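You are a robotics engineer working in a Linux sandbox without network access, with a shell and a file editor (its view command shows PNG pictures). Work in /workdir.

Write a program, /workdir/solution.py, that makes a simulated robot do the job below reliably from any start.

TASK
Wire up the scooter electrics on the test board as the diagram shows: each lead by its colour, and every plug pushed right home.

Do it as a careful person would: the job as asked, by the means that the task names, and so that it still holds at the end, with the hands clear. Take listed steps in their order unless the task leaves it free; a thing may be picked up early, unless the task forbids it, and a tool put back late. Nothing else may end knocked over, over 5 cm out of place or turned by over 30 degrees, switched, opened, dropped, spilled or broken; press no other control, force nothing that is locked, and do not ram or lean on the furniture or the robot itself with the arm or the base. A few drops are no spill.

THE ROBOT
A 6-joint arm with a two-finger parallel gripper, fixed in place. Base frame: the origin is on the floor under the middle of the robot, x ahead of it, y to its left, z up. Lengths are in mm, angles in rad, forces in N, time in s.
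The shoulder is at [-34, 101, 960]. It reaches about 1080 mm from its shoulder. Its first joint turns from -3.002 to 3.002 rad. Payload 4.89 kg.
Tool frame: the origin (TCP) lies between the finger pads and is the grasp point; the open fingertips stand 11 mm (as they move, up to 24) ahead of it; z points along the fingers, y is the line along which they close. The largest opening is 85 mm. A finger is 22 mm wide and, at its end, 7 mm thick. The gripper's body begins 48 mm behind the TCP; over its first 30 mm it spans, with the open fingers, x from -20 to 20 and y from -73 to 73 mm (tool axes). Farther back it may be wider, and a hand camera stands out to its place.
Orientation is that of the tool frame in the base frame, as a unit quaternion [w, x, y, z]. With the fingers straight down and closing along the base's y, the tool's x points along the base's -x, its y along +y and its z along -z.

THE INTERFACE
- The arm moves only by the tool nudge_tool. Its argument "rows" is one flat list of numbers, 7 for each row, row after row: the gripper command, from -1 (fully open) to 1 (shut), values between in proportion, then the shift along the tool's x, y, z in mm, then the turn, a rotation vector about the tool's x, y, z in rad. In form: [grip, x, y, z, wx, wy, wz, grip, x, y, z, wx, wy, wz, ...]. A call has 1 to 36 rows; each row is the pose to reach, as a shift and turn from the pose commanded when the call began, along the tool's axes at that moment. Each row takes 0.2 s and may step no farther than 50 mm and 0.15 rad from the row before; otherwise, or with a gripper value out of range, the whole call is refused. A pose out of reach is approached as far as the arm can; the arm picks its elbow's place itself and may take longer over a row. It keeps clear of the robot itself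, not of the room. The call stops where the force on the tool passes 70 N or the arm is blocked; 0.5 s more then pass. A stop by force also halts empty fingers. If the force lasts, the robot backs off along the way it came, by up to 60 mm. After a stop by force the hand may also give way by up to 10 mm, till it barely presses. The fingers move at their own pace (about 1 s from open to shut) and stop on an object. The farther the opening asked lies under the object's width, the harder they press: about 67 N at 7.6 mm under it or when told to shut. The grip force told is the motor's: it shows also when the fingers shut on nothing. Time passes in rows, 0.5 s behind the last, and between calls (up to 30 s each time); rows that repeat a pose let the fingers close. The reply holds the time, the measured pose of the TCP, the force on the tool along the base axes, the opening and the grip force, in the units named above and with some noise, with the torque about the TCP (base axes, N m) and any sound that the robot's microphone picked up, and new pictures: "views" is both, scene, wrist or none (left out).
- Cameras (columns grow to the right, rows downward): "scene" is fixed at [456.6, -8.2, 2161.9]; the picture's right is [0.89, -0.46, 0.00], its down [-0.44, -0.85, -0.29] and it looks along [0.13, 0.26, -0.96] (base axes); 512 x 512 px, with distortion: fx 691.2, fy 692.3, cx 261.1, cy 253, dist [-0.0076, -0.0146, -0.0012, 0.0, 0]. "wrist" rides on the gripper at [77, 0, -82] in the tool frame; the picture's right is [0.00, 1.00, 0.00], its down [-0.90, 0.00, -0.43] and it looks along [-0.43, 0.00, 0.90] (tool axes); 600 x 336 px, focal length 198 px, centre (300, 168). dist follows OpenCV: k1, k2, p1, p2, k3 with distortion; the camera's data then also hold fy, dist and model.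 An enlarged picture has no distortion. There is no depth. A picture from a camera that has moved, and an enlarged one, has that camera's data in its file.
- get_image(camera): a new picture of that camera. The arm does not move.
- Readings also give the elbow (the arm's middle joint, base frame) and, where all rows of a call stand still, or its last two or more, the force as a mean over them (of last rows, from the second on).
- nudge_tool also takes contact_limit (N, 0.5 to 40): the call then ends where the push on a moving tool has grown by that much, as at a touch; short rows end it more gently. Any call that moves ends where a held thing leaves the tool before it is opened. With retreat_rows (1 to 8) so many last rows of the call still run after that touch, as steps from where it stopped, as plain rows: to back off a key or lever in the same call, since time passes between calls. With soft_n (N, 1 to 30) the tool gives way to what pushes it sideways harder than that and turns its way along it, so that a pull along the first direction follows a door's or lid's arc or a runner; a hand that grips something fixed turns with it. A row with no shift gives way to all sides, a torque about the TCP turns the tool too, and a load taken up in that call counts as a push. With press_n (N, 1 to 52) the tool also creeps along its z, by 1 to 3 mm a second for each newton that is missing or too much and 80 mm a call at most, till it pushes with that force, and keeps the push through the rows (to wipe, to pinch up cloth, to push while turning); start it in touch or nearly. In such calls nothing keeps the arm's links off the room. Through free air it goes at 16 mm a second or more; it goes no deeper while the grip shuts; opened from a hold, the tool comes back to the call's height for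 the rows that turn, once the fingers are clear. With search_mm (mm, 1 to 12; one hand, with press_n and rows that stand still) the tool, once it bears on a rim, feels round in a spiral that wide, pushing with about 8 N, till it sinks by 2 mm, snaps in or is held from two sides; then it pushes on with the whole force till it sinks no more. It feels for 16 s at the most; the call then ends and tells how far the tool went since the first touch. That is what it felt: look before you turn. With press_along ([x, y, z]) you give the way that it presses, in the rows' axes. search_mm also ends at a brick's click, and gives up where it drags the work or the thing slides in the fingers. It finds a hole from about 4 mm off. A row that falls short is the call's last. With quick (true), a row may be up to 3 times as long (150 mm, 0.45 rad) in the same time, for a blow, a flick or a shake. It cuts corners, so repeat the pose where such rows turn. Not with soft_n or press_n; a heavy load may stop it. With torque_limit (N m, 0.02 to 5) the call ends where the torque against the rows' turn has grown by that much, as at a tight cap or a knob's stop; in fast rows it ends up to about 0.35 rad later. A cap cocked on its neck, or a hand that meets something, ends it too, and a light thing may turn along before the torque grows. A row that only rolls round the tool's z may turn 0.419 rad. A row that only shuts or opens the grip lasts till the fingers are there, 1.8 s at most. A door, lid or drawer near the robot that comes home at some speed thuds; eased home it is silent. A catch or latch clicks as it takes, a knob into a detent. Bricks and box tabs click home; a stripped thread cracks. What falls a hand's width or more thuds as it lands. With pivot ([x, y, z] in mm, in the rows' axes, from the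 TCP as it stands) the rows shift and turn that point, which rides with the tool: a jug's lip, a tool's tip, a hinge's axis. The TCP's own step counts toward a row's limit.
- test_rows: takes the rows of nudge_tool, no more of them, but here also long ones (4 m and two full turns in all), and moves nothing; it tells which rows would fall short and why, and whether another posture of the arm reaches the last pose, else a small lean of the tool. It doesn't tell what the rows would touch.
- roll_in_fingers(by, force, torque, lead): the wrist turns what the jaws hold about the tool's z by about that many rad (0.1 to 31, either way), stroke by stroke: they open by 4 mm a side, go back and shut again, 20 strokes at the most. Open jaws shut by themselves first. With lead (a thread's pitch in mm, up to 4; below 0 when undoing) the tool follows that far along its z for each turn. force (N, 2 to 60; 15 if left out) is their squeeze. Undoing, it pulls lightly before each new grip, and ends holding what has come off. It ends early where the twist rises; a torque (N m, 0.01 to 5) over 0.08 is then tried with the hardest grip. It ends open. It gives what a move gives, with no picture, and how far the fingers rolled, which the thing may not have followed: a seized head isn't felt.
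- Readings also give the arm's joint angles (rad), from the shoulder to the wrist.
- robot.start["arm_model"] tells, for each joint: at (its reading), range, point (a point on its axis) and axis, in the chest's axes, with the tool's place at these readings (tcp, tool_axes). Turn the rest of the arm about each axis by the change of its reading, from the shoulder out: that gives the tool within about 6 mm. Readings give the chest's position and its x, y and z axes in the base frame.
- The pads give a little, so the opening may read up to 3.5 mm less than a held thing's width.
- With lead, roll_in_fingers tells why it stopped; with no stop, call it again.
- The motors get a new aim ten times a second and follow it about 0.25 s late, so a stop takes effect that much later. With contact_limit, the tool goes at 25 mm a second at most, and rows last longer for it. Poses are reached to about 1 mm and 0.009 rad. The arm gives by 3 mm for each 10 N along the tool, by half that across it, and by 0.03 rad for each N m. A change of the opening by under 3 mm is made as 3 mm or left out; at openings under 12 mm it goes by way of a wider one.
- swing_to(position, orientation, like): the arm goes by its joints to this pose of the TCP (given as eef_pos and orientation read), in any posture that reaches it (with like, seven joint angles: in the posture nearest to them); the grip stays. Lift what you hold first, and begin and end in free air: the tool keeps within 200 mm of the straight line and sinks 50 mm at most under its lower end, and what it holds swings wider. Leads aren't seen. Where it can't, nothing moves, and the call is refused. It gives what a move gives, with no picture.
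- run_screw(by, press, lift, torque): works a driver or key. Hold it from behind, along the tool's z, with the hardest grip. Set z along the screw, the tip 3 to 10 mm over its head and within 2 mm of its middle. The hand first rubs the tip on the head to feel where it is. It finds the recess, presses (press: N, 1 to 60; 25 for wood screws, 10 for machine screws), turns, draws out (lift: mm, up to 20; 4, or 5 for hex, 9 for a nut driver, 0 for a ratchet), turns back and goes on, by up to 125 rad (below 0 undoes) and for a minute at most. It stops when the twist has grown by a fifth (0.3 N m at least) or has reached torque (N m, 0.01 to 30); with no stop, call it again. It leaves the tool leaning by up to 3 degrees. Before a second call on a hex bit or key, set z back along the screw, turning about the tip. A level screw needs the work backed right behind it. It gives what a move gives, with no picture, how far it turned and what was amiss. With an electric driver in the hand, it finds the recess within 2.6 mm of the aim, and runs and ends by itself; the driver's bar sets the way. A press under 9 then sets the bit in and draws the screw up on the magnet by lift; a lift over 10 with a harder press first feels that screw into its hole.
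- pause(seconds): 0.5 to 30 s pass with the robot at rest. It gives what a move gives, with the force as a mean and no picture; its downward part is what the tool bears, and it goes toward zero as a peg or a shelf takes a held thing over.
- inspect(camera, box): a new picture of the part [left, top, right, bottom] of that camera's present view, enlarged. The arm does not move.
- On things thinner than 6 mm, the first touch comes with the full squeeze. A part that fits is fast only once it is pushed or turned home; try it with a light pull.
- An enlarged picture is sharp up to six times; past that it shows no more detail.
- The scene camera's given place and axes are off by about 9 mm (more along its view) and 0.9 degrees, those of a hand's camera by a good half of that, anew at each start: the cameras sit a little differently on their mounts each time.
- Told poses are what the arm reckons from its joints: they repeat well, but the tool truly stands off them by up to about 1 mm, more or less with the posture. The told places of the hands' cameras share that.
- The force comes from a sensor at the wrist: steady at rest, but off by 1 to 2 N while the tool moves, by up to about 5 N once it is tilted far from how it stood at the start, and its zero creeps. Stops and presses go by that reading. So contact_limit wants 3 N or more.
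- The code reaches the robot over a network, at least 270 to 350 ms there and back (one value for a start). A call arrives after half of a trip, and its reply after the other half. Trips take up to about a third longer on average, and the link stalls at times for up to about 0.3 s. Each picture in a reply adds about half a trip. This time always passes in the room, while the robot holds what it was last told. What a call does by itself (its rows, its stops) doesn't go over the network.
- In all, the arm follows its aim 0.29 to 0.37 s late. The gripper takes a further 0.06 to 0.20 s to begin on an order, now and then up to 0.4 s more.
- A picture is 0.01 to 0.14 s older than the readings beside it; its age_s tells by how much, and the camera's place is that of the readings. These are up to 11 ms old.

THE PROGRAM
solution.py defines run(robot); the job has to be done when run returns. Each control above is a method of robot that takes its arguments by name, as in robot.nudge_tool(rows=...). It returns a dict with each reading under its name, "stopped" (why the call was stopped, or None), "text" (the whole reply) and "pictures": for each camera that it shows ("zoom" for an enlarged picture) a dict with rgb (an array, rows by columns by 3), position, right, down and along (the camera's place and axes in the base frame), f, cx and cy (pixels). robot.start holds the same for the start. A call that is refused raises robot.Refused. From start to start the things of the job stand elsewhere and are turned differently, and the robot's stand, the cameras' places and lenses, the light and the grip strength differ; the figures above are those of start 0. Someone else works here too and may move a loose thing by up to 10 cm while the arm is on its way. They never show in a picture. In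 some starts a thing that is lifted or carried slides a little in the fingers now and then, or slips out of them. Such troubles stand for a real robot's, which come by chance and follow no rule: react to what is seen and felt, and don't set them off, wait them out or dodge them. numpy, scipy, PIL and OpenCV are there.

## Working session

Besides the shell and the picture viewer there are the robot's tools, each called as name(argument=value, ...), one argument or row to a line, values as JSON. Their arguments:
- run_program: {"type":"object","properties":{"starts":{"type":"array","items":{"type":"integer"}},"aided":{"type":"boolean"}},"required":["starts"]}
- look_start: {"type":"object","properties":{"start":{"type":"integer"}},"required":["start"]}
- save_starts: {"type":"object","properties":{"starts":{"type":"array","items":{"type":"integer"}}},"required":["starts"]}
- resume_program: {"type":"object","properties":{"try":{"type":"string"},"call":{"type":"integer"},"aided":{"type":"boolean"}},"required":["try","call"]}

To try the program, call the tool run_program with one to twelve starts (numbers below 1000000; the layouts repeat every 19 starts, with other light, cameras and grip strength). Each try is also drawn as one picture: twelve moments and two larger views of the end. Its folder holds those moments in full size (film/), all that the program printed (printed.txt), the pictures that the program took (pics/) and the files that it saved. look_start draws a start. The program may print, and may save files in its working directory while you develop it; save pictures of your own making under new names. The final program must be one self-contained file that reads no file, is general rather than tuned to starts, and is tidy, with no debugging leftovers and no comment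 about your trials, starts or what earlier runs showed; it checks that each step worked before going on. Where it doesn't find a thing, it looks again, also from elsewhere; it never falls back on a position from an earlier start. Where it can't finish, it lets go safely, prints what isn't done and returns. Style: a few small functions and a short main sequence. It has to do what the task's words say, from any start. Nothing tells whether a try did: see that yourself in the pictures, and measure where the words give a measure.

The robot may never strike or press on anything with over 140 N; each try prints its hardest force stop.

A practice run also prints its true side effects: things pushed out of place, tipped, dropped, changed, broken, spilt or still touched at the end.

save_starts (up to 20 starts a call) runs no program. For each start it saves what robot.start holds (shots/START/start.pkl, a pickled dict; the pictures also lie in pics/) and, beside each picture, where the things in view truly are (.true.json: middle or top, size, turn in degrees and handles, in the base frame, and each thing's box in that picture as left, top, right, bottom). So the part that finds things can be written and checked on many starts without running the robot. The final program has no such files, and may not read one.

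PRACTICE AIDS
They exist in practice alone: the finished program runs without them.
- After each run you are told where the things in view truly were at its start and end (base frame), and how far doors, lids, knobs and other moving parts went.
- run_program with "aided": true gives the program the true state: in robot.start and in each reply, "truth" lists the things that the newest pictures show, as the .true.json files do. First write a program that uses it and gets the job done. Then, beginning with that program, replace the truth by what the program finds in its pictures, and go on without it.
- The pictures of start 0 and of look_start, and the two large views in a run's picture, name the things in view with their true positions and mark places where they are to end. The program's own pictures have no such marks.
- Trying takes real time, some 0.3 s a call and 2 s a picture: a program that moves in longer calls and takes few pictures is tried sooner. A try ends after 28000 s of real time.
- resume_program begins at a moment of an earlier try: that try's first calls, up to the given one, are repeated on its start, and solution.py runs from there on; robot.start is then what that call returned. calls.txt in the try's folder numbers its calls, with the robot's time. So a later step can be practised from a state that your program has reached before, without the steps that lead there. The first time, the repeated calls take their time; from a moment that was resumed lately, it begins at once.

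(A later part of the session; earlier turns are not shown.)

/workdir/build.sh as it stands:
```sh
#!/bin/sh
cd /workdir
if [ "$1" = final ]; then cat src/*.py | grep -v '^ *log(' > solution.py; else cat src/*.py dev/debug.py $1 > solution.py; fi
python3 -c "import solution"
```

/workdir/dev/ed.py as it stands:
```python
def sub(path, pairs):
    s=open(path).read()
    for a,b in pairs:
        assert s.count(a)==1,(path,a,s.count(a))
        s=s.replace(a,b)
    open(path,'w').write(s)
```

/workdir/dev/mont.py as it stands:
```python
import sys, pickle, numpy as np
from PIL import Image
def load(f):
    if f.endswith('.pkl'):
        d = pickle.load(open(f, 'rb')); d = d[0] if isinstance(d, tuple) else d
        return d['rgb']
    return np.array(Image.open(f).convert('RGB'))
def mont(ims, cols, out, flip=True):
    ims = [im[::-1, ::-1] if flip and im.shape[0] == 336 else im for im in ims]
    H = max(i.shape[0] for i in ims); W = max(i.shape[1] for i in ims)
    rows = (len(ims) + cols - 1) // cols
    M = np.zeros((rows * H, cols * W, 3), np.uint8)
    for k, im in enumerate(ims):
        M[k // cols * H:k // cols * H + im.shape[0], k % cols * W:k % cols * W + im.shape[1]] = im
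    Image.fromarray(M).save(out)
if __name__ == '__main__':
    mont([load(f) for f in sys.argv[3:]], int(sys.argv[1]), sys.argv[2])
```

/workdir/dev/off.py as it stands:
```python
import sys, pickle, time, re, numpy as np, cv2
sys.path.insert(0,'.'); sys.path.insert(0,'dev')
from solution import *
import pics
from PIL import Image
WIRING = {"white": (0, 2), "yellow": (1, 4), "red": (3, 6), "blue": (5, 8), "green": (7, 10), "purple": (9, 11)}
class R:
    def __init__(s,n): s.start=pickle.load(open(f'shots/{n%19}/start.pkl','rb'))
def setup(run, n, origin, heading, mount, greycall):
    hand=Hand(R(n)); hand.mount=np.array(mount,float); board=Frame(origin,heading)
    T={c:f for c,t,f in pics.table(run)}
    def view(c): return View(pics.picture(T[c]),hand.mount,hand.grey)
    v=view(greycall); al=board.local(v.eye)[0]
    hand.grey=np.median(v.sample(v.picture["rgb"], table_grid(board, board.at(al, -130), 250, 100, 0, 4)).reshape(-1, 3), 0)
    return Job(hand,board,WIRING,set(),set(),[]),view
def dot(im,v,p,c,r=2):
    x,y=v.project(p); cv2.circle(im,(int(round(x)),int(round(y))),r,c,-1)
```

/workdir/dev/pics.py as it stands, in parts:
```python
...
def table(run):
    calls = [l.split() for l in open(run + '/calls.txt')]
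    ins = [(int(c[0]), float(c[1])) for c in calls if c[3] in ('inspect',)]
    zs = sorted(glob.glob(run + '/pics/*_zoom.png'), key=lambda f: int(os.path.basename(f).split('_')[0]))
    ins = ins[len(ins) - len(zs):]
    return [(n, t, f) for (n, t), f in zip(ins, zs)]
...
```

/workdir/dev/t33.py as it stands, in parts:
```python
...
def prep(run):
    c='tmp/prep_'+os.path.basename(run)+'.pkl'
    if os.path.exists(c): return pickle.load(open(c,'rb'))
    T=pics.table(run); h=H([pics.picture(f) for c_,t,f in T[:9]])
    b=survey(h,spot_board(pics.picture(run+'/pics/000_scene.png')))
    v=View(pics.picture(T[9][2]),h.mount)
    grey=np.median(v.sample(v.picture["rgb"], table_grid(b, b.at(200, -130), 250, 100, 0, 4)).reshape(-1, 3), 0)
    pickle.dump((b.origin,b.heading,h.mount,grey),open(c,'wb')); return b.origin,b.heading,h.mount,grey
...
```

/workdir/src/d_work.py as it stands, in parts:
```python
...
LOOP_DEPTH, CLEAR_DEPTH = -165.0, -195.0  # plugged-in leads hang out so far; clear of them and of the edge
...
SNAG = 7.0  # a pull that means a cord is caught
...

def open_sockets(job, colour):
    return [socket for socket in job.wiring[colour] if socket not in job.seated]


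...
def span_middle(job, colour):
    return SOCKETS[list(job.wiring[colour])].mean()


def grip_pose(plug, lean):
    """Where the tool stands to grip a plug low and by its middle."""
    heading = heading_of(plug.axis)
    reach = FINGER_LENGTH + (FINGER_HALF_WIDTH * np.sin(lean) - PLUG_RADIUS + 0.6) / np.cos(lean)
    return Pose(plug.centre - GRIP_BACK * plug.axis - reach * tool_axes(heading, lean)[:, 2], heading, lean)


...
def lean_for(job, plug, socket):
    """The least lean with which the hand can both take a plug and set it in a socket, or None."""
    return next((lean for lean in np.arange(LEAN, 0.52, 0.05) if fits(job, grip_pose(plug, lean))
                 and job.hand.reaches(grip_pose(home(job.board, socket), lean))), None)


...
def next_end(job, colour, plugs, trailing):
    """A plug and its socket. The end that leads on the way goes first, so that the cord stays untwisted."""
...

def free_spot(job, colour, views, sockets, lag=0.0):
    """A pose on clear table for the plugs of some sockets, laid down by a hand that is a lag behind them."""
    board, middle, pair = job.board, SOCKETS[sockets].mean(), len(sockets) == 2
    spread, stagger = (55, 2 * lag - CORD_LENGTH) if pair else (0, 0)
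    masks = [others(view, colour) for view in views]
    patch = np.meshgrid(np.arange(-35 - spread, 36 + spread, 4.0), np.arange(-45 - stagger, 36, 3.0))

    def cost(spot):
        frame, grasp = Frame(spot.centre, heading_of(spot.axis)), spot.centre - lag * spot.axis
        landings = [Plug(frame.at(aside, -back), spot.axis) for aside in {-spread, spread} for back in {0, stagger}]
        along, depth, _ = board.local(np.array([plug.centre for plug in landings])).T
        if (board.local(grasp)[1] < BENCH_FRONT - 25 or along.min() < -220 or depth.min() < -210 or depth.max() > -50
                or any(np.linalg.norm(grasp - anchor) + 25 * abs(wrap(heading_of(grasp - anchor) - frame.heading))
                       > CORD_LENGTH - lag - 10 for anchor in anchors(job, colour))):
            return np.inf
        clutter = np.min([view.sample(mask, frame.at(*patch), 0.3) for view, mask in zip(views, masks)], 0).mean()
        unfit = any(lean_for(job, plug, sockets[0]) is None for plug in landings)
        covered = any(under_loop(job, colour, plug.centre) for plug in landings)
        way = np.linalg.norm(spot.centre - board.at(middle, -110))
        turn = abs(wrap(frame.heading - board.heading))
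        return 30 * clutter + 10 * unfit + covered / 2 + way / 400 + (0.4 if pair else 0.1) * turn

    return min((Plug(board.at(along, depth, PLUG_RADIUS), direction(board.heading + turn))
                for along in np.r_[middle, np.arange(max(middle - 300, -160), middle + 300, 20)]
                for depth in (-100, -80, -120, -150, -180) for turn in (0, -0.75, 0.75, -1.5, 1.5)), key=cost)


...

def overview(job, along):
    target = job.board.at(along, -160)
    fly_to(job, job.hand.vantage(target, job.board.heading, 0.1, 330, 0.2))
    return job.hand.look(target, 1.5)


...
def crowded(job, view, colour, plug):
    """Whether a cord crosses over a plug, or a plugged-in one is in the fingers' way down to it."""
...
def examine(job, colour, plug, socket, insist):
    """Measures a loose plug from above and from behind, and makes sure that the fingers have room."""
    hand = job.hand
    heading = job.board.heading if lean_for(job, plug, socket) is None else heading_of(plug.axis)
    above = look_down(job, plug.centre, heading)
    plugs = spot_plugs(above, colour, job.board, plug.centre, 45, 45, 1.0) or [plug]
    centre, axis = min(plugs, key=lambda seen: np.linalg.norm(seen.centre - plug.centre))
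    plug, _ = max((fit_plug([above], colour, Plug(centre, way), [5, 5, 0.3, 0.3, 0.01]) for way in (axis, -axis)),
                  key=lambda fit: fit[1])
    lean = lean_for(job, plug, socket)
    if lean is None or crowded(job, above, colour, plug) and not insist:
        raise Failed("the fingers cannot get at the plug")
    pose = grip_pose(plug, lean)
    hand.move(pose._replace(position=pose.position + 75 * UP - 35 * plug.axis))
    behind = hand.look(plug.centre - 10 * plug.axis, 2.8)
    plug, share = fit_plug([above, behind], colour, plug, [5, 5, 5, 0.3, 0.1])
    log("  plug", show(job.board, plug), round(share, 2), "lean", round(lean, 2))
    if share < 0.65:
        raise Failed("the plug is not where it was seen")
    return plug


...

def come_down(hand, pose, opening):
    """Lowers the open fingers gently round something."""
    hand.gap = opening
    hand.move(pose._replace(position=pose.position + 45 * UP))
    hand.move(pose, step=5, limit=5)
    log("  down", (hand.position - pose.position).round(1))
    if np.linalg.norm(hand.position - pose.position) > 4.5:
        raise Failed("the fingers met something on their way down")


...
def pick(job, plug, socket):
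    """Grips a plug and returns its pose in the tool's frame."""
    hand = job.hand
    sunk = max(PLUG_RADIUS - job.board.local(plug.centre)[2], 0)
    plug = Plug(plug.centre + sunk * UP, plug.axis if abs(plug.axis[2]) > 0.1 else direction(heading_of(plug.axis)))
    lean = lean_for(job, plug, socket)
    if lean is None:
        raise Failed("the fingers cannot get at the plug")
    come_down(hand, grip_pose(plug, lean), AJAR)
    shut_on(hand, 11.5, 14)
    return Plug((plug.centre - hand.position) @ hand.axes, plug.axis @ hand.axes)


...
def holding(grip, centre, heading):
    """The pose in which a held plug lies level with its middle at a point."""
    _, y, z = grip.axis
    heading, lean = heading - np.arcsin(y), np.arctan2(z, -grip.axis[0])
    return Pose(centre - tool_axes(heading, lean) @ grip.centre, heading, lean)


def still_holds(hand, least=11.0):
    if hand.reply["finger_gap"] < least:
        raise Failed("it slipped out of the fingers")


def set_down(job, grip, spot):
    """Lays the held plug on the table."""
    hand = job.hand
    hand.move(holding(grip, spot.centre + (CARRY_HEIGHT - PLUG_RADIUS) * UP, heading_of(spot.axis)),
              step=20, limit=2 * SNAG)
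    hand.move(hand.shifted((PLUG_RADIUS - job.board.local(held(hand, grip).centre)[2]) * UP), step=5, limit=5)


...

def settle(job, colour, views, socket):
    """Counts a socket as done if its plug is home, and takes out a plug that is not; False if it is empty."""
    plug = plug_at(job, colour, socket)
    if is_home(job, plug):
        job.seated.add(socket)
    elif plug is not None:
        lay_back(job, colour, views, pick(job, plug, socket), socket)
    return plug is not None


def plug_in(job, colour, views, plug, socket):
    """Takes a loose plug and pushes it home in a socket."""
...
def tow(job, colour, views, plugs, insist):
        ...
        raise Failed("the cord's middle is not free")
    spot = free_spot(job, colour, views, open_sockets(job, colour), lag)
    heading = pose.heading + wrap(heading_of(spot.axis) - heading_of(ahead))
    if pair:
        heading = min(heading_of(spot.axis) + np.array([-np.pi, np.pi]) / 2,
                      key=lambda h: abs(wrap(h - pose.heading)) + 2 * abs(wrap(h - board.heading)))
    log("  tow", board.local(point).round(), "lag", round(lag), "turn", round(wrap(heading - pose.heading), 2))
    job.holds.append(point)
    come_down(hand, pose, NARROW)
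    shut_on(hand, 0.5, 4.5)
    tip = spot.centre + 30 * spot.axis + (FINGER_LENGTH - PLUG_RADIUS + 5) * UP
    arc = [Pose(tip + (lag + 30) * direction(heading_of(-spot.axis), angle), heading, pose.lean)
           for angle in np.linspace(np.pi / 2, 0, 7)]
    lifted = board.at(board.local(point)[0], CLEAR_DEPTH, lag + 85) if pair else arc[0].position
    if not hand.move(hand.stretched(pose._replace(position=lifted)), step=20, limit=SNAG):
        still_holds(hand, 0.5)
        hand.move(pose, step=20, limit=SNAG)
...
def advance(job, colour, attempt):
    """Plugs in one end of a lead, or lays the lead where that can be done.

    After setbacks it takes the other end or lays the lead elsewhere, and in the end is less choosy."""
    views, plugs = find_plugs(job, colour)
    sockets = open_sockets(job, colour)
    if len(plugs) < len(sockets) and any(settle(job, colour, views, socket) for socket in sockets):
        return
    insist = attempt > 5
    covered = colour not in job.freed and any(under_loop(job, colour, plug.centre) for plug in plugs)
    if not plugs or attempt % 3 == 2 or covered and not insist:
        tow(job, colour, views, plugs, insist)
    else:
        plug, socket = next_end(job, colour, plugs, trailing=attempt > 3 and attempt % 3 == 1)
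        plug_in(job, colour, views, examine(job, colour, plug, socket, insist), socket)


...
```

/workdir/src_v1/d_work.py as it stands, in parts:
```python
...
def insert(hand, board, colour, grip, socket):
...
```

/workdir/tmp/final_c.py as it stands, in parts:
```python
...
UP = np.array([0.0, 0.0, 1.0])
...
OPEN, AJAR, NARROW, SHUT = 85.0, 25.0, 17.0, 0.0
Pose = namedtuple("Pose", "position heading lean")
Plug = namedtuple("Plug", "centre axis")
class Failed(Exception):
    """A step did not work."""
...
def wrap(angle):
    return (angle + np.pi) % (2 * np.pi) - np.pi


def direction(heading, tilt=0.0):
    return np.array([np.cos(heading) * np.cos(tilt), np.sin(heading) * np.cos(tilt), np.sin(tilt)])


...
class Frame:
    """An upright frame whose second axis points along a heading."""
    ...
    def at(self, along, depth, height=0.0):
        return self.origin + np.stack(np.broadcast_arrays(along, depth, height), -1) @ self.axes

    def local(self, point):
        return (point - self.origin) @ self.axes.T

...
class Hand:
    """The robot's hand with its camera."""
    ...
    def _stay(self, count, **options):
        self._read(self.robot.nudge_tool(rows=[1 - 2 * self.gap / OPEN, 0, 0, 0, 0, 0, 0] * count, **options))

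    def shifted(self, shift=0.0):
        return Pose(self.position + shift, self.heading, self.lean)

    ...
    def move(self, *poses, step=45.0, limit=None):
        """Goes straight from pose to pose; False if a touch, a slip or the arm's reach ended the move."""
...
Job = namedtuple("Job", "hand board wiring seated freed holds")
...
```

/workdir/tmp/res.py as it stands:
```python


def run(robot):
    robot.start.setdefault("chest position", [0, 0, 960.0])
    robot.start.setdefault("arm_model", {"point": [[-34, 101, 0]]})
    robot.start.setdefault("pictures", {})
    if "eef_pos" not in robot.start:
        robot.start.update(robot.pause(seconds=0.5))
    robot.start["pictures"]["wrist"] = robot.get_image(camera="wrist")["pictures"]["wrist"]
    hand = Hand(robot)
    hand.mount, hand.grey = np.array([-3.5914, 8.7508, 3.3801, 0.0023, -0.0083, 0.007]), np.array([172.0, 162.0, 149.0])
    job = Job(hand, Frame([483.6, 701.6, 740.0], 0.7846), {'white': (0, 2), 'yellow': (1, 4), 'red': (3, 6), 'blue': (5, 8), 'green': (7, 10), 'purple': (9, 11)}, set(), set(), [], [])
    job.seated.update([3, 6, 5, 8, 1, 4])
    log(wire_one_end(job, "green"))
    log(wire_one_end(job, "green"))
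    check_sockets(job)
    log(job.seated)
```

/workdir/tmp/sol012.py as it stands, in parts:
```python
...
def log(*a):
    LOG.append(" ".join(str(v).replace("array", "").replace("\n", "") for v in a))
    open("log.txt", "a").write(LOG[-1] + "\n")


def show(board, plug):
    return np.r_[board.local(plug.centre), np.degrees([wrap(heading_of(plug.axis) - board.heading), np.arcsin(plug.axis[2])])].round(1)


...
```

View /workdir/runs/032_start11115/film.png

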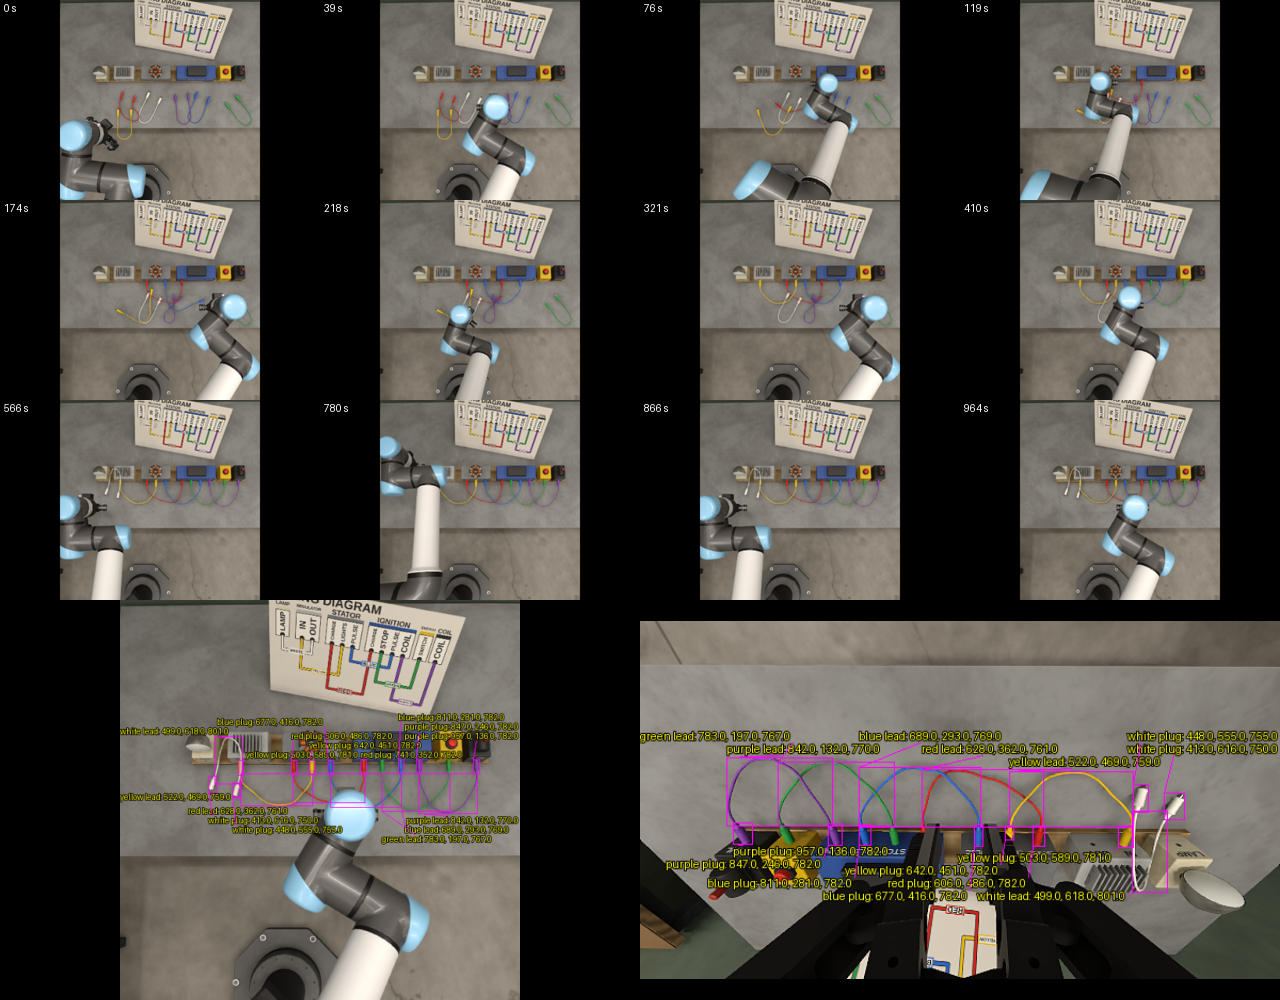

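```bash
cd /workdir && python3 - <<E
import sys,json; sys.path.insert(0,'dev')
import pics
T=pics.table('runs/032_start11115')
print(' '.join(f"{n}:{json.load(open(f[:-4]+'.json'))['f']/198.3:.1f}" for n,t,f in T if 200<n<330))
E
grep -i "stop\|force" runs/032_start11115/calls.txt | head; sed -n 228,262p runs/032_start11115/calls.txt | tr '\n' ';'
```

```text
203:1.5 205:2.5 207:2.8 212:3.8 220:1.5 222:2.5 224:2.8 229:3.8 236:1.5 238:1.5 240:2.5 242:2.5 250:1.5 252:2.5 254:1.5 256:2.5 258:2.5 260:1.5 262:2.5 264:1.5 266:2.5 268:1.5 270:2.5 272:2.5 274:1.5 276:2.5 278:1.5 280:2.5 282:1.5 284:2.5 286:2.5 293:1.5 295:2.5 297:1.5 299:2.5 301:1.5 303:2.5 305:2.5 312:1.5 314:2.5 316:1.5 318:2.5 320:4.0 322:4.0 324:4.0 326:4.0 328:4.0
228 506.1 s nudge_tool;229 506.4 s inspect;230 508.0 s nudge_tool;231 510.4 s nudge_tool;232 514.0 s nudge_tool;233 516.0 s nudge_tool;234 518.0 s nudge_tool;235 523.2 s nudge_tool;236 523.6 s inspect;237 526.8 s nudge_tool;238 527.1 s inspect;239 530.0 s nudge_tool;240 530.3 s inspect;241 532.0 s nudge_tool;242 532.3 s inspect;243 536.0 s nudge_tool;244 538.8 s nudge_tool;245 540.7 s nudge_tool;246 550.1 s nudge_tool;247 553.8 s nudge_tool;248 555.8 s nudge_tool;249 559.5 s nudge_tool;250 559.8 s inspect;251 563.1 s nudge_tool;252 563.5 s inspect;253 565.9 s nudge_tool;254 566.2 s inspect;255 569.2 s nudge_tool;256 569.6 s inspect;257 571.4 s nudge_tool;258 571.7 s inspect;259 575.0 s nudge_tool;260 575.4 s inspect;261 577.9 s nudge_tool;262 578.2 s inspect;
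```

```bash
cd /workdir && head -5 runs/032_start11115/printed.txt; S=0.8 python3 dev/pics.py runs/032_start11115 3 tmp/m.png 236 238 240 242 250 252; ls runs/032_start11115/film; cat dev/mkres.py
```

```text
Setback with the white lead: it slipped out of the fingers.
Setback with the white lead: the fingers cannot get at the plug.
Setback with the white lead: the cord's middle is not free.
Setback with the white lead: the fingers cannot get at the plug.
Setback with the white lead: the fingers cannot get at the plug.
6
00_0s.png
01_39s.png
02_76s.png
03_119s.png
04_174s.png
05_218s.png
06_321s.png
07_410s.png
08_566s.png
09_780s.png
10_866s.png
11_964s.png
"""python3 dev/mkres.py runs/X 'body of run' -> tmp/res.py (override for resume runs)"""
import sys; sys.path.insert(0,'dev')
from runlib import *
job,view,T,txt=load_run(sys.argv[1])
body='\n'.join('    '+l for l in sys.argv[2].split('\n'))
open('tmp/res.py','w').write(f'''

def run(robot):
    robot.start.setdefault("chest position", [0, 0, 960.0])
    robot.start.setdefault("arm_model", {{"point": [[-34, 101, 0]]}})
    robot.start.setdefault("pictures", {{}})
    if "eef_pos" not in robot.start:
        robot.start.update(robot.pause(seconds=0.5))
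    robot.start["pictures"]["wrist"] = robot.get_image(camera="wrist")["pictures"]["wrist"]
    hand = Hand(robot)
    hand.mount, hand.grey = np.array({list(map(float,job.hand.mount))}), np.array({list(map(float,job.hand.grey))})
    job = Job(hand, Frame({list(map(float,job.board.origin))}, {job.board.heading}), {WIRING}, set(), set(), [])
{body}
''')
```

View /workdir/tmp/m.png

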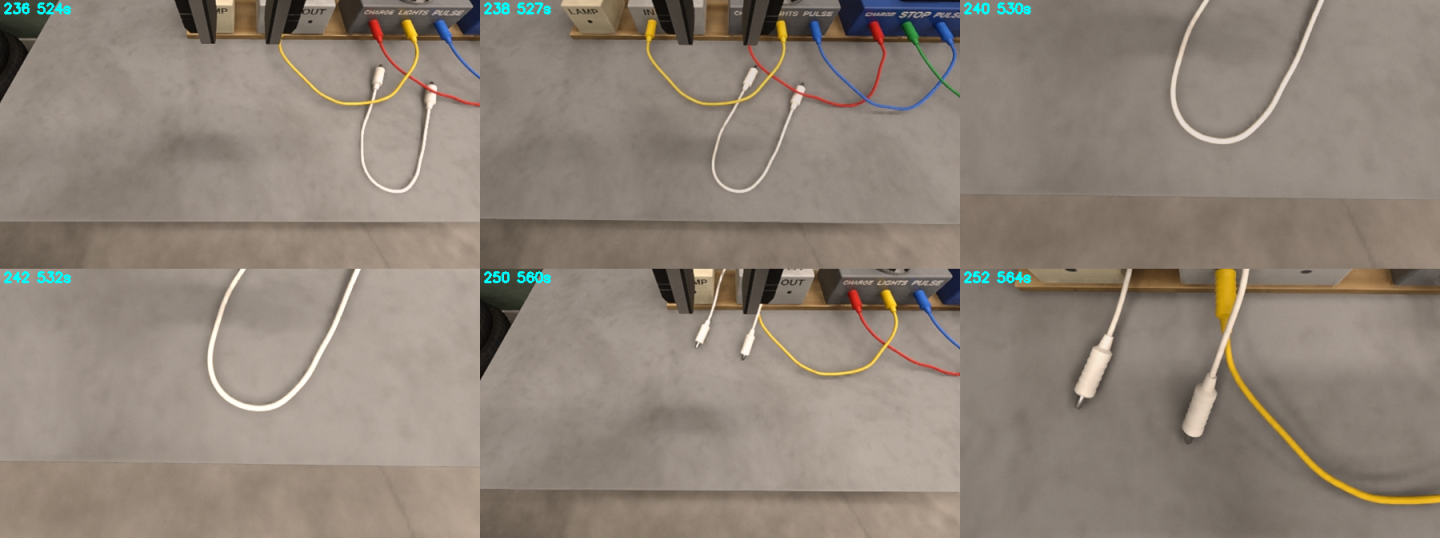

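```bash
cd /workdir && cat dev/debug.py; cat > dev/mkres2.py <<'E'
"""python3 dev/mkres2.py runs/X 'body of run' -> tmp/res.py (no log needed)"""
import sys; sys.path.insert(0,'dev')
from t33 import *
o,hd,mount,grey=prep(sys.argv[1])
body='\n'.join('    '+l for l in sys.argv[2].split('\n'))
open('tmp/res.py','w').write(f'''

def run(robot):
    robot.start.setdefault("chest position", [0, 0, 960.0])
    robot.start.setdefault("arm_model", {{"point": [[-34, 101, 0]]}})
    robot.start.setdefault("pictures", {{}})
    if "eef_pos" not in robot.start:
        robot.start.update(robot.pause(seconds=0.5))
    robot.start["pictures"]["wrist"] = robot.get_image(camera="wrist")["pictures"]["wrist"]
    hand = Hand(robot)
    hand.mount, hand.grey = np.array({list(map(float,mount))}), np.array({list(map(float,grey))})
    job = Job(hand, Frame({list(map(float,o))}, {hd}), {WIRING}, set(), set(), [])
{body}
''')
E
grep -n "log(" src/*.py | cut -c1-170; awk 'NR>1{d=$2-p; if(NR>330 && $4=="nudge_tool") printf "%s:%.1f ", $1, d; else if (NR>330) printf "| "} {p=$2}' runs/032_start11115/calls.txt; echo; python3 - <<E
import sys,json; sys.path.insert(0,'dev')
import pics
T=pics.table('runs/032_start11115')
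print(' '.join(f"{n}:{json.load(open(f[:-4]+'.json'))['f']/198.3:.1f}" for n,t,f in T if 336<n))
E
```

```text
LOG = []


def log(*a):
    LOG.append(" ".join(str(v).replace("array", "").replace("\n", "") for v in a))
    open("log.txt", "a").write(LOG[-1] + "\n")


def show(board, plug):
    return np.r_[board.local(plug.centre), np.degrees([wrap(heading_of(plug.axis) - board.heading), np.arcsin(plug.axis[2])])].round(1)


def state(job, grip, goal):
    hand = job.hand
    return f'{(job.board.axes @ (held(hand, grip).centre - goal.centre)).round(1)} {(job.board.axes @ hand.reply["contact_force"]).round()} {hand.heard[7:]} {hand.reply["finger_gap"] if hand.reply["finger_gap"] != 12.9 else ""}'


np.set_printoptions(suppress=True)
src/a_base.py:207:                log("    stop", (self.reply["stopped"] or [l for l in self.reply["text"].splitlines() if "out of reach" in l][0][44:])[:150])
src/b_board.py:30:    log("  likeness", board and round(likeness(board), 2))
src/b_board.py:40:    image = np.log(cv2.GaussianBlur(view.picture["rgb"].mean(2, dtype=np.float32), (0, 0), 0.5) + 15)
src/b_board.py:41:    face = view.sample(image, grid, outside=np.log(15))
src/b_board.py:99:        log("survey", 0, len(sightings), frame.origin.round(1), round(frame.heading, 4), hand.mount.round(4), misses.max(initial=0).round(1))
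src/d_work.py:128:    log(colour, open_sockets(job, colour), [show(board, plug)[[0, 1, 3]].round() for plug in plugs], "t", job.hand.reply["t"])
src/d_work.py:145:    log("  crowding", np.round([100 * hanging, 100 * beside, 100 * over]))
src/d_work.py:165:    log("  plug", show(job.board, plug), round(share, 2), "lean", round(lean, 2))
src/d_work.py:179:    log(" socket", socket, (job.board.axes @ (plug.centre - goal.centre)).round(1), show(job.board, plug)[3:], round(share, 2))
src/d_work.py:194:    log("  down", (hand.position - pose.position).round(1))
src/d_work.py:263:    log("  in hand", Frame(plug.centre, heading_of(plug.axis)).local(seen.centre).round(1), show(job.board, seen)[3:], round(share, 2))
src/d_work.py:275:    log("   at", state(job, grip, goal))
src/d_work.py:280:        log("  felt", state(job, grip, goal))
src/d_work.py:292:        log("  push", force, round(short, 1), hand.heard[7:], hand.reply["finger_gap"] if abs(hand.reply["finger_gap"] - 12.85) > 0.2 else "")
src/d_work.py:389:    log("  tow", board.local(point).round(), "lag", round(lag), "turn", round(wrap(heading - pose.heading), 2))
src/d_work.py:435:            log("  FAILED", trouble)
331:1.9 | 333:1.8 | 335:1.9 | 337:1.9 | 339:4.7 | 341:3.3 | 343:3.2 | 345:2.5 | 347:2.6 | 349:3.1 | 351:1.9 | 353:2.3 | 355:3.3 | 357:2.5 | 359:2.5 | 361:3.4 | 363:3.0 | 365:1.8 | 367:2.4 | 369:2.4 | 371:2.3 | 373:2.7 | 375:2.5 | 377:3.0 | 379:2.7 | 381:2.1 382:2.8 383:2.1 384:2.7 385:1.9 386:2.2 | 388:2.3 | 390:2.4 | 392:2.6 | 394:2.7 | 396:2.9 | 398:1.8 | 400:1.7 401:1.4 402:2.3 | 404:2.4 | 406:2.5 | 408:2.5 | 410:2.8 | 412:2.2 | 414:1.8 | 416:1.9 | 418:2.1 | 420:2.7 | 422:1.9 | 424:1.8 | 426:1.7 | 428:2.8 | 430:5.5 | 432:3.2 | 434:2.5 | 436:2.4 | 438:3.2 | 440:3.2 | 442:1.6 | 444:2.3 | 446:3.2 | 448:2.4 |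 450:2.5 | 452:2.7 | 454:3.0 | 456:1.6 | 458:3.1 | 460:3.3 | 462:3.2 | 464:3.5 | 466:3.4 | 468:3.1 | 470:1.7 | 472:1.9 473:2.7 474:2.0 475:2.3 | 477:2.6 | 479:2.4 | 481:2.7 | 483:2.7 | 485:3.2 | 487:1.7 | 489:1.9 490:1.4 491:2.1 | 493:3.2 | 495:2.5 | 497:2.6 | 499:1.9 | 501:2.4 | 503:1.9 | 505:1.8 | 507:1.9 | 509:2.0 | 511:1.9 | 513:1.7 | 515:1.8 | 517:2.1 | 519:4.3 | 
338:4.0 340:1.5 342:2.5 344:1.5 346:2.5 348:1.5 350:2.5 352:2.5 354:1.5 356:2.5 358:1.5 360:2.5 362:1.5 364:2.5 366:2.5 368:1.5 370:2.5 372:1.5 374:2.5 376:1.5 378:2.5 380:2.5 387:1.5 389:2.5 391:1.5 393:2.5 395:1.5 397:2.5 399:2.5 403:1.5 405:2.5 407:1.5 409:2.5 411:4.0 413:4.0 415:4.0 417:4.0 419:4.0 421:4.0 423:4.0 425:4.0 427:4.0 429:4.0 431:1.5 433:2.5 435:1.5 437:2.5 439:1.5 441:2.5 443:2.5 445:1.5 447:2.5 449:1.5 451:2.5 453:1.5 455:2.5 457:2.5 459:1.5 461:2.5 463:1.5 465:2.5 467:1.5 469:2.5 471:2.5 476:1.5 478:2.5 480:1.5 482:2.5 484:1.5 486:2.5 488:2.5 492:1.5 494:2.5 496:1.5 498:2.5 500:4.0 502:4.0 504:4.0 506:4.0 508:4.0 510:4.0 512:4.0 514:4.0 516:4.0 518:4.0 520:1.5
```

```bash
cd /workdir && python3 dev/mkres2.py runs/032_start11115 'print(robot.start["stopped"], job.board.local(hand.position).round(), round(wrap(hand.heading-job.board.heading),2), round(hand.lean,2), robot.start["contact_force"], robot.start["text"][:400])
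robot.get_image(camera="scene")' && ./build.sh tmp/res.py && S=0.6 python3 dev/pics.py runs/032_start11115 3 tmp/m.png 395 397 399 484 486 488
```

```text
6
```

resume_program(
  try="runs/032_start11115",
  call=400,
)

```text
start 11115: the program ran to its end; ended at 791 s after 2 calls; force stops 1, the hardest at 70 N; side effects: none; picture: runs/033_start11115/film.png
truly, at the start (base frame, mm): yellow lead middle [344.0, 398.0, 741.0]; yellow plug middle [383.0, 488.0, 746.0], turned -44.0 degrees; yellow plug middle [434.0, 438.0, 746.0], turned -44.0 degrees; red lead middle [425.0, 446.0, 743.0]; red plug middle [462.0, 541.0, 746.0], turned -62.0 degrees; red plug middle [495.0, 478.0, 746.0], turned -62.0 degrees; white lead middle [492.0, 375.0, 743.0]; white plug middle [566.0, 440.0, 746.0], turned -70.0 degrees; white plug middle [591.0, 373.0, 746.0], turned -70.0 degrees; purple lead middle [630.0, 226.0, 744.0]; purple plug middle [661.0, 320.0, 746.0], turned -40.0 degrees; purple plug middle [717.0, 274.0, 747.0], turned -40.0 degrees; blue lead middle [682.0, 181.0, 743.0]; blue plug middle [754.0, 249.0, 746.0], turned -67.0 degrees; blue plug middle [781.0, 182.0, 746.0], turned -68.0 degrees; green lead middle [853.0, -8.0, 743.0]
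truly, at the end (base frame, mm): yellow lead middle [520.0, 465.0, 766.0]; yellow plug middle [504.0, 589.0, 782.0], turned -45.0 degrees; yellow plug middle [642.0, 451.0, 782.0], turned -45.0 degrees; red lead middle [628.0, 362.0, 762.0]; red plug middle [606.0, 486.0, 782.0], turned -45.0 degrees; red plug middle [741.0, 352.0, 782.0], turned -45.0 degrees; white lead middle [499.0, 618.0, 802.0]; white plug middle [413.0, 616.0, 750.0], turned -75.0 degrees; white plug middle [448.0, 555.0, 755.0], turned -82.0 degrees; purple lead middle [842.0, 132.0, 770.0]; purple plug middle [957.0, 136.0, 782.0], turned 135.0 degrees; purple plug middle [847.0, 246.0, 782.0], turned 135.0 degrees; blue lead middle [689.0, 293.0, 769.0]; blue plug middle [677.0, 416.0, 782.0], turned -44.0 degrees; blue plug middle [811.0, 281.0, 782.0], turned -45.0 degrees; green lead middle [783.0, 197.0, 767.0]
stopped in row 3: the force on the tool passed its limit at 70 N (the readings are from after the stop); the commanded pose is now the measured one [ 17.  18. 166.] -0.08 0.05 [0.4, -1.5, 2.7] t: 790.1
eef_pos: [470.7, 667.3, 905.9]
orientation: [0.025, -0.348, 0.937, 0.01]
contact_force: [0.4, -1.5, 2.7]
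torque: [0.02, 0.08, 0.06]
finger_gap: 16.8
gripper_force: 0.0
joint angles: [0.848, 0.749, 0.0, 1.157, 1.96, 1.576, 0.138]
elbow: [246.0, 222.0, 1270.9]
joints allow a turn about the tool's z of: [2.793, -3.142]
chest position: [-0.1, -0.1, 960.2]
chest axes: [[1.0, 0.0, 0.0], [0.0, 1
```

View /workdir/tmp/m.png

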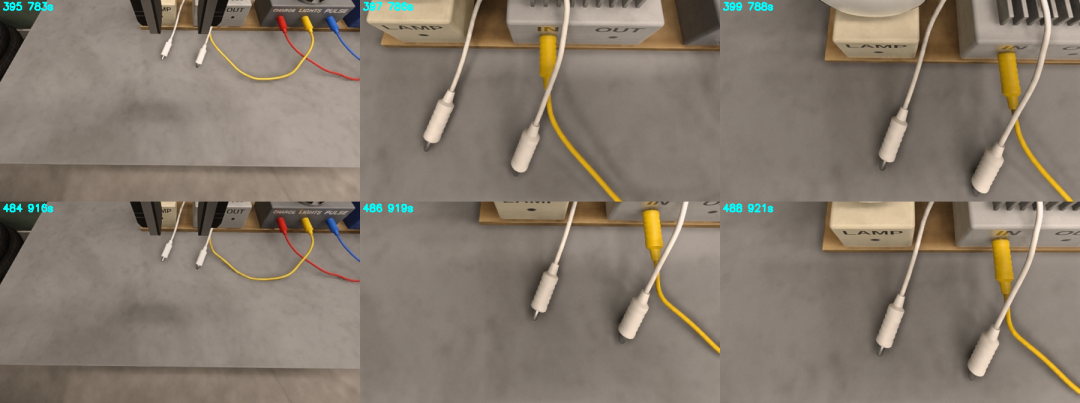

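```bash
cd /workdir && git status 2>/dev/null | head -1; grep -n "dive_to\|turn_round\|def reverse" src/*.py; cp -r src tmp/src_c; cat > tmp/e.py <<'E'
import sys; sys.path.insert(0,'dev')
from ed import sub
sub('src/d_work.py',[
('''def open_sockets(job, colour):''','''def reverse(plug):
    return Plug(plug.centre, -plug.axis)


def open_sockets(job, colour):'''),
('''def free_spot(job, colour, views, sockets, lag=0.0):
    """A pose on clear table for the plugs of some sockets, laid down by a hand that is a lag behind them."""''',
'''def free_spot(job, colour, views, sockets, lag=0.0, backwards=False):
    """A pose on clear table for the plugs of some sockets.

    The hand that lays them down is a lag behind them, or holds a plug backwards."""'''),
('''is None for plug in landings)
        covered''','''is None for plug in landings + [reverse(spot)] * backwards)
        covered'''),
('''def overview(job, along):''','''def dive_to(job, pose):
    """Goes down to a pose in front of the board, first drawing back from over its units."""
    over = max(job.board.local(job.hand.position)[1] + 30, 0)
    job.hand.move(job.hand.shifted(-over * direction(job.board.heading)), pose)


def overview(job, along):'''),
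('''    lean = lean_for(job, plug, socket)
    if lean is None or crowded(job, above, colour, plug) and not insist:
        raise Failed("the fingers cannot get at the plug")
    pose = grip_pose(plug, lean)
    hand.move(pose._replace(position=pose.position + 75 * UP - 35 * plug.axis))
''','''    taken = reverse(plug) if lean_for(job, plug, socket) is None else plug
    lean = lean_for(job, taken, socket)
    if lean is None or crowded(job, above, colour, plug) and not insist:
        raise Failed("the fingers cannot get at the plug")
    pose = grip_pose(taken, lean)
    dive_to(job, pose._replace(position=pose.position + 75 * UP - 35 * taken.axis))
'''),
('''def come_down(hand, pose, opening):
    """Lowers the open fingers gently round something."""
    hand.gap = opening
    hand.move(pose._replace(position=pose.position + 45 * UP))
''','''def come_down(job, pose, opening):
    """Lowers the open fingers gently round something."""
    hand = job.hand
    hand.gap = opening
    dive_to(job, pose._replace(position=pose.position + 45 * UP))
'''),
('come_down(hand, grip_pose(plug, lean), AJAR)','come_down(job, grip_pose(plug, lean), AJAR)'),
('come_down(hand, pose, NARROW)','come_down(job, pose, NARROW)'),
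('''def settle(job, colour, views, socket):''','''def turn_round(job, colour, views, plug, socket):
    """Takes a plug backwards, lifts its cord off whatever it lies on, and lays it down to point a better way."""
    hand, grip = job.hand, pick(job, reverse(plug), socket)
    high = job.board.at(span_middle(job, colour), LOOP_DEPTH, 200)
    hand.move(hand.shifted(60 * UP), holding(grip, high, job.board.heading), step=20, limit=SNAG)
    still_holds(hand)
    job.freed.add(colour)
    spot = free_spot(job, colour, views, [socket], backwards=True)
    log("  turn round", show(job.board, spot))
    set_down(job, grip, reverse(spot))


def settle(job, colour, views, socket):'''),
('''        plug, socket = next_end(job, colour, plugs, trailing=attempt > 3 and attempt % 3 == 1)
        plug_in(job, colour, views, examine(job, colour, plug, socket, insist), socket)
''','''        handy = [plug for plug in plugs if lean_for(job, plug, sockets[0]) is not None]
        plug, socket = next_end(job, colour, handy or plugs, trailing=attempt > 3 and attempt % 3 == 1)
        plug = examine(job, colour, plug, socket, insist)
        step = turn_round if lean_for(job, plug, socket) is None else plug_in
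        step(job, colour, views, plug, socket)
'''),
])
E
python3 tmp/e.py && python3 dev/mkres2.py runs/032_start11115 'job.seated.update(set(range(12))-{0,2}); job.freed.update(COLOURS)
while open_sockets(job,"white") and wire_one_end(job,"white"): pass
overview(job,100)
print("\n".join(LOG))' && ./build.sh tmp/res.py && awk 'length>120' src/*.py | grep -v "log("
```

```text
(no output)
```

resume_program(
  try="runs/032_start11115",
  call=248,
)

```text
start 11115: the program ran to its end; ended at 726 s after 71 calls; force stops 0; side effects: none; picture: runs/034_start11115/film.png
truly, at the start (base frame, mm): yellow lead middle [344.0, 398.0, 741.0]; yellow plug middle [383.0, 488.0, 746.0], turned -44.0 degrees; yellow plug middle [434.0, 438.0, 746.0], turned -44.0 degrees; red lead middle [425.0, 446.0, 743.0]; red plug middle [462.0, 541.0, 746.0], turned -62.0 degrees; red plug middle [495.0, 478.0, 746.0], turned -62.0 degrees; white lead middle [492.0, 375.0, 743.0]; white plug middle [566.0, 440.0, 746.0], turned -70.0 degrees; white plug middle [591.0, 373.0, 746.0], turned -70.0 degrees; purple lead middle [630.0, 226.0, 744.0]; purple plug middle [661.0, 320.0, 746.0], turned -40.0 degrees; purple plug middle [717.0, 274.0, 747.0], turned -40.0 degrees; blue lead middle [682.0, 181.0, 743.0]; blue plug middle [754.0, 249.0, 746.0], turned -67.0 degrees; blue plug middle [781.0, 182.0, 746.0], turned -68.0 degrees; green lead middle [853.0, -8.0, 743.0]
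truly, at the end (base frame, mm): yellow lead middle [520.0, 465.0, 766.0]; yellow plug middle [504.0, 589.0, 782.0], turned -45.0 degrees; yellow plug middle [642.0, 451.0, 782.0], turned -45.0 degrees; red lead middle [628.0, 362.0, 762.0]; red plug middle [606.0, 486.0, 782.0], turned -45.0 degrees; red plug middle [741.0, 352.0, 782.0], turned -45.0 degrees; white lead middle [428.0, 544.0, 770.0]; white plug middle [539.0, 554.0, 782.0], turned 135.0 degrees; white plug middle [437.0, 656.0, 781.0], turned 134.0 degrees; purple lead middle [842.0, 132.0, 770.0]; purple plug middle [957.0, 136.0, 782.0], turned 135.0 degrees; purple plug middle [847.0, 246.0, 782.0], turned 135.0 degrees; blue lead middle [689.0, 293.0, 769.0]; blue plug middle [677.0, 416.0, 782.0], turned -44.0 degrees; blue plug middle [811.0, 281.0, 782.0], turned -45.0 degrees; green lead middle [783.0, 197.0, 767.0]
Setback with the white lead: the plug is not where it was seen.
white [0, 2] [([ 80., -76., 160.]), ([ 12., -55., 160.])] t 560.0
  crowding [1. 0. 0.]
  plug [ 79.4 -78.9  11.1 159.2   1. ] 0.63 lean 0.2
  FAILED the plug is not where it was seen
white [0, 2] [([ 80., -74., 160.]), ([ 12., -55., 160.])] t 569.1
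  crowding [1. 0. 0.]
  plug [ 79.2 -79.4  11.2 158.5  -0.1] 0.71 lean 0.2
  down [-0.2 -0.9  0.1]
  turn round [ 125.  -150.     6.5  -43.     0. ]
    stop stopped in row 11: the force on the tool changed by as much as was asked; the commanded pose now lies on the row's line, as far along as the tool got
white [0, 2] [([  -2., -104.,   30.]), ([ 114., -144.,  -70.])] t 613.1
  tow [  14. -239.    2.] lag 169 turn 0.17
  down [0.2 0.3 0.5]
white [0, 2] [([  16., -116.,  -20.]), ([  54., -128.,   10.])] t 653.1
  crowding [0. 0. 0.]
  plug [  54.  -131.2    6.5    7.2   -1.6] 0.99 lean 0.2
  down [1.  0.6 0.4]
  in hand [-0.   0.1  0.2] [ 0.2 -0.8] 0.96
   at [ 0.4 -5.7 -0.4] [ 2. -6.  0.]  12.8
  push 28 -0.4 snap 
white [0] [([  13., -108.,   50.])] t 691.2
  crowding [0. 0. 0.]
  plug [  15.5 -110.1    6.9   48.9   -1.3] 0.97 lean 0.2
  down [0.3 0.5 0. ]
  in hand [-0.2 -0.4  0.1] [ 0.2 -0.7] 1.0
   at [ 0.1 -6.  -0. ] [ 1. -7.  4.]  12.8
    stop stopped in row 11: the force on the tool changed by as much as was asked; the commanded pose now lies on the row's line, as far along as the tool got
  push 28 0.4 snap
```

```bash
cd /workdir && cat > tmp/drop.py <<'E'


_move = Hand.move
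RNG = {}


def _dropping_move(self, *poses, step=45.0, limit=None):
    import sys
    caller = sys._getframe(1)
    rng = RNG.setdefault("r", np.random.default_rng(int(abs(self.robot.start["pictures"]["scene"]["position"][0]) * 10)))
    name = caller.f_code.co_name
    chance = {"tow": 0.3, "carry": 0.12}.get(name, 0)
    if self.gap == SHUT and RNG.get("n", 0) < 3 and rng.random() < chance:
        RNG["n"] = RNG.get("n", 0) + 1
        k, part = rng.integers(len(poses)), rng.uniform(0.3, 1)
        last = poses[k - 1] if k else self.shifted()
        turn = wrap(poses[k].heading - last.heading)
        _move(self, *poses[:k], Pose(last.position + part * (poses[k].position - last.position), last.heading + part * turn, last.lean), step=step, limit=limit)
        self.gap = 16.0 if name == "carry" else 8.0
        self._stay(3)
        log("DROP in", name, caller.f_locals["job"].board.local(self.position).round(), "t", self.reply["t"])
        print("DROP in", name, caller.f_locals["job"].board.local(self.position).round(), "t", self.reply["t"])
        _move(self, self.shifted(30 * UP))
        self.grip(SHUT)
        return False
    return _move(self, *poses, step=step, limit=limit)


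Hand.move = _dropping_move
E
./build.sh tmp/drop.py; python3 -c "print([n%19 for n in (5700,5702,5705,5707,5709,5711,5713,5716)])"
```

```text
[0, 2, 5, 7, 9, 11, 13, 16]
```

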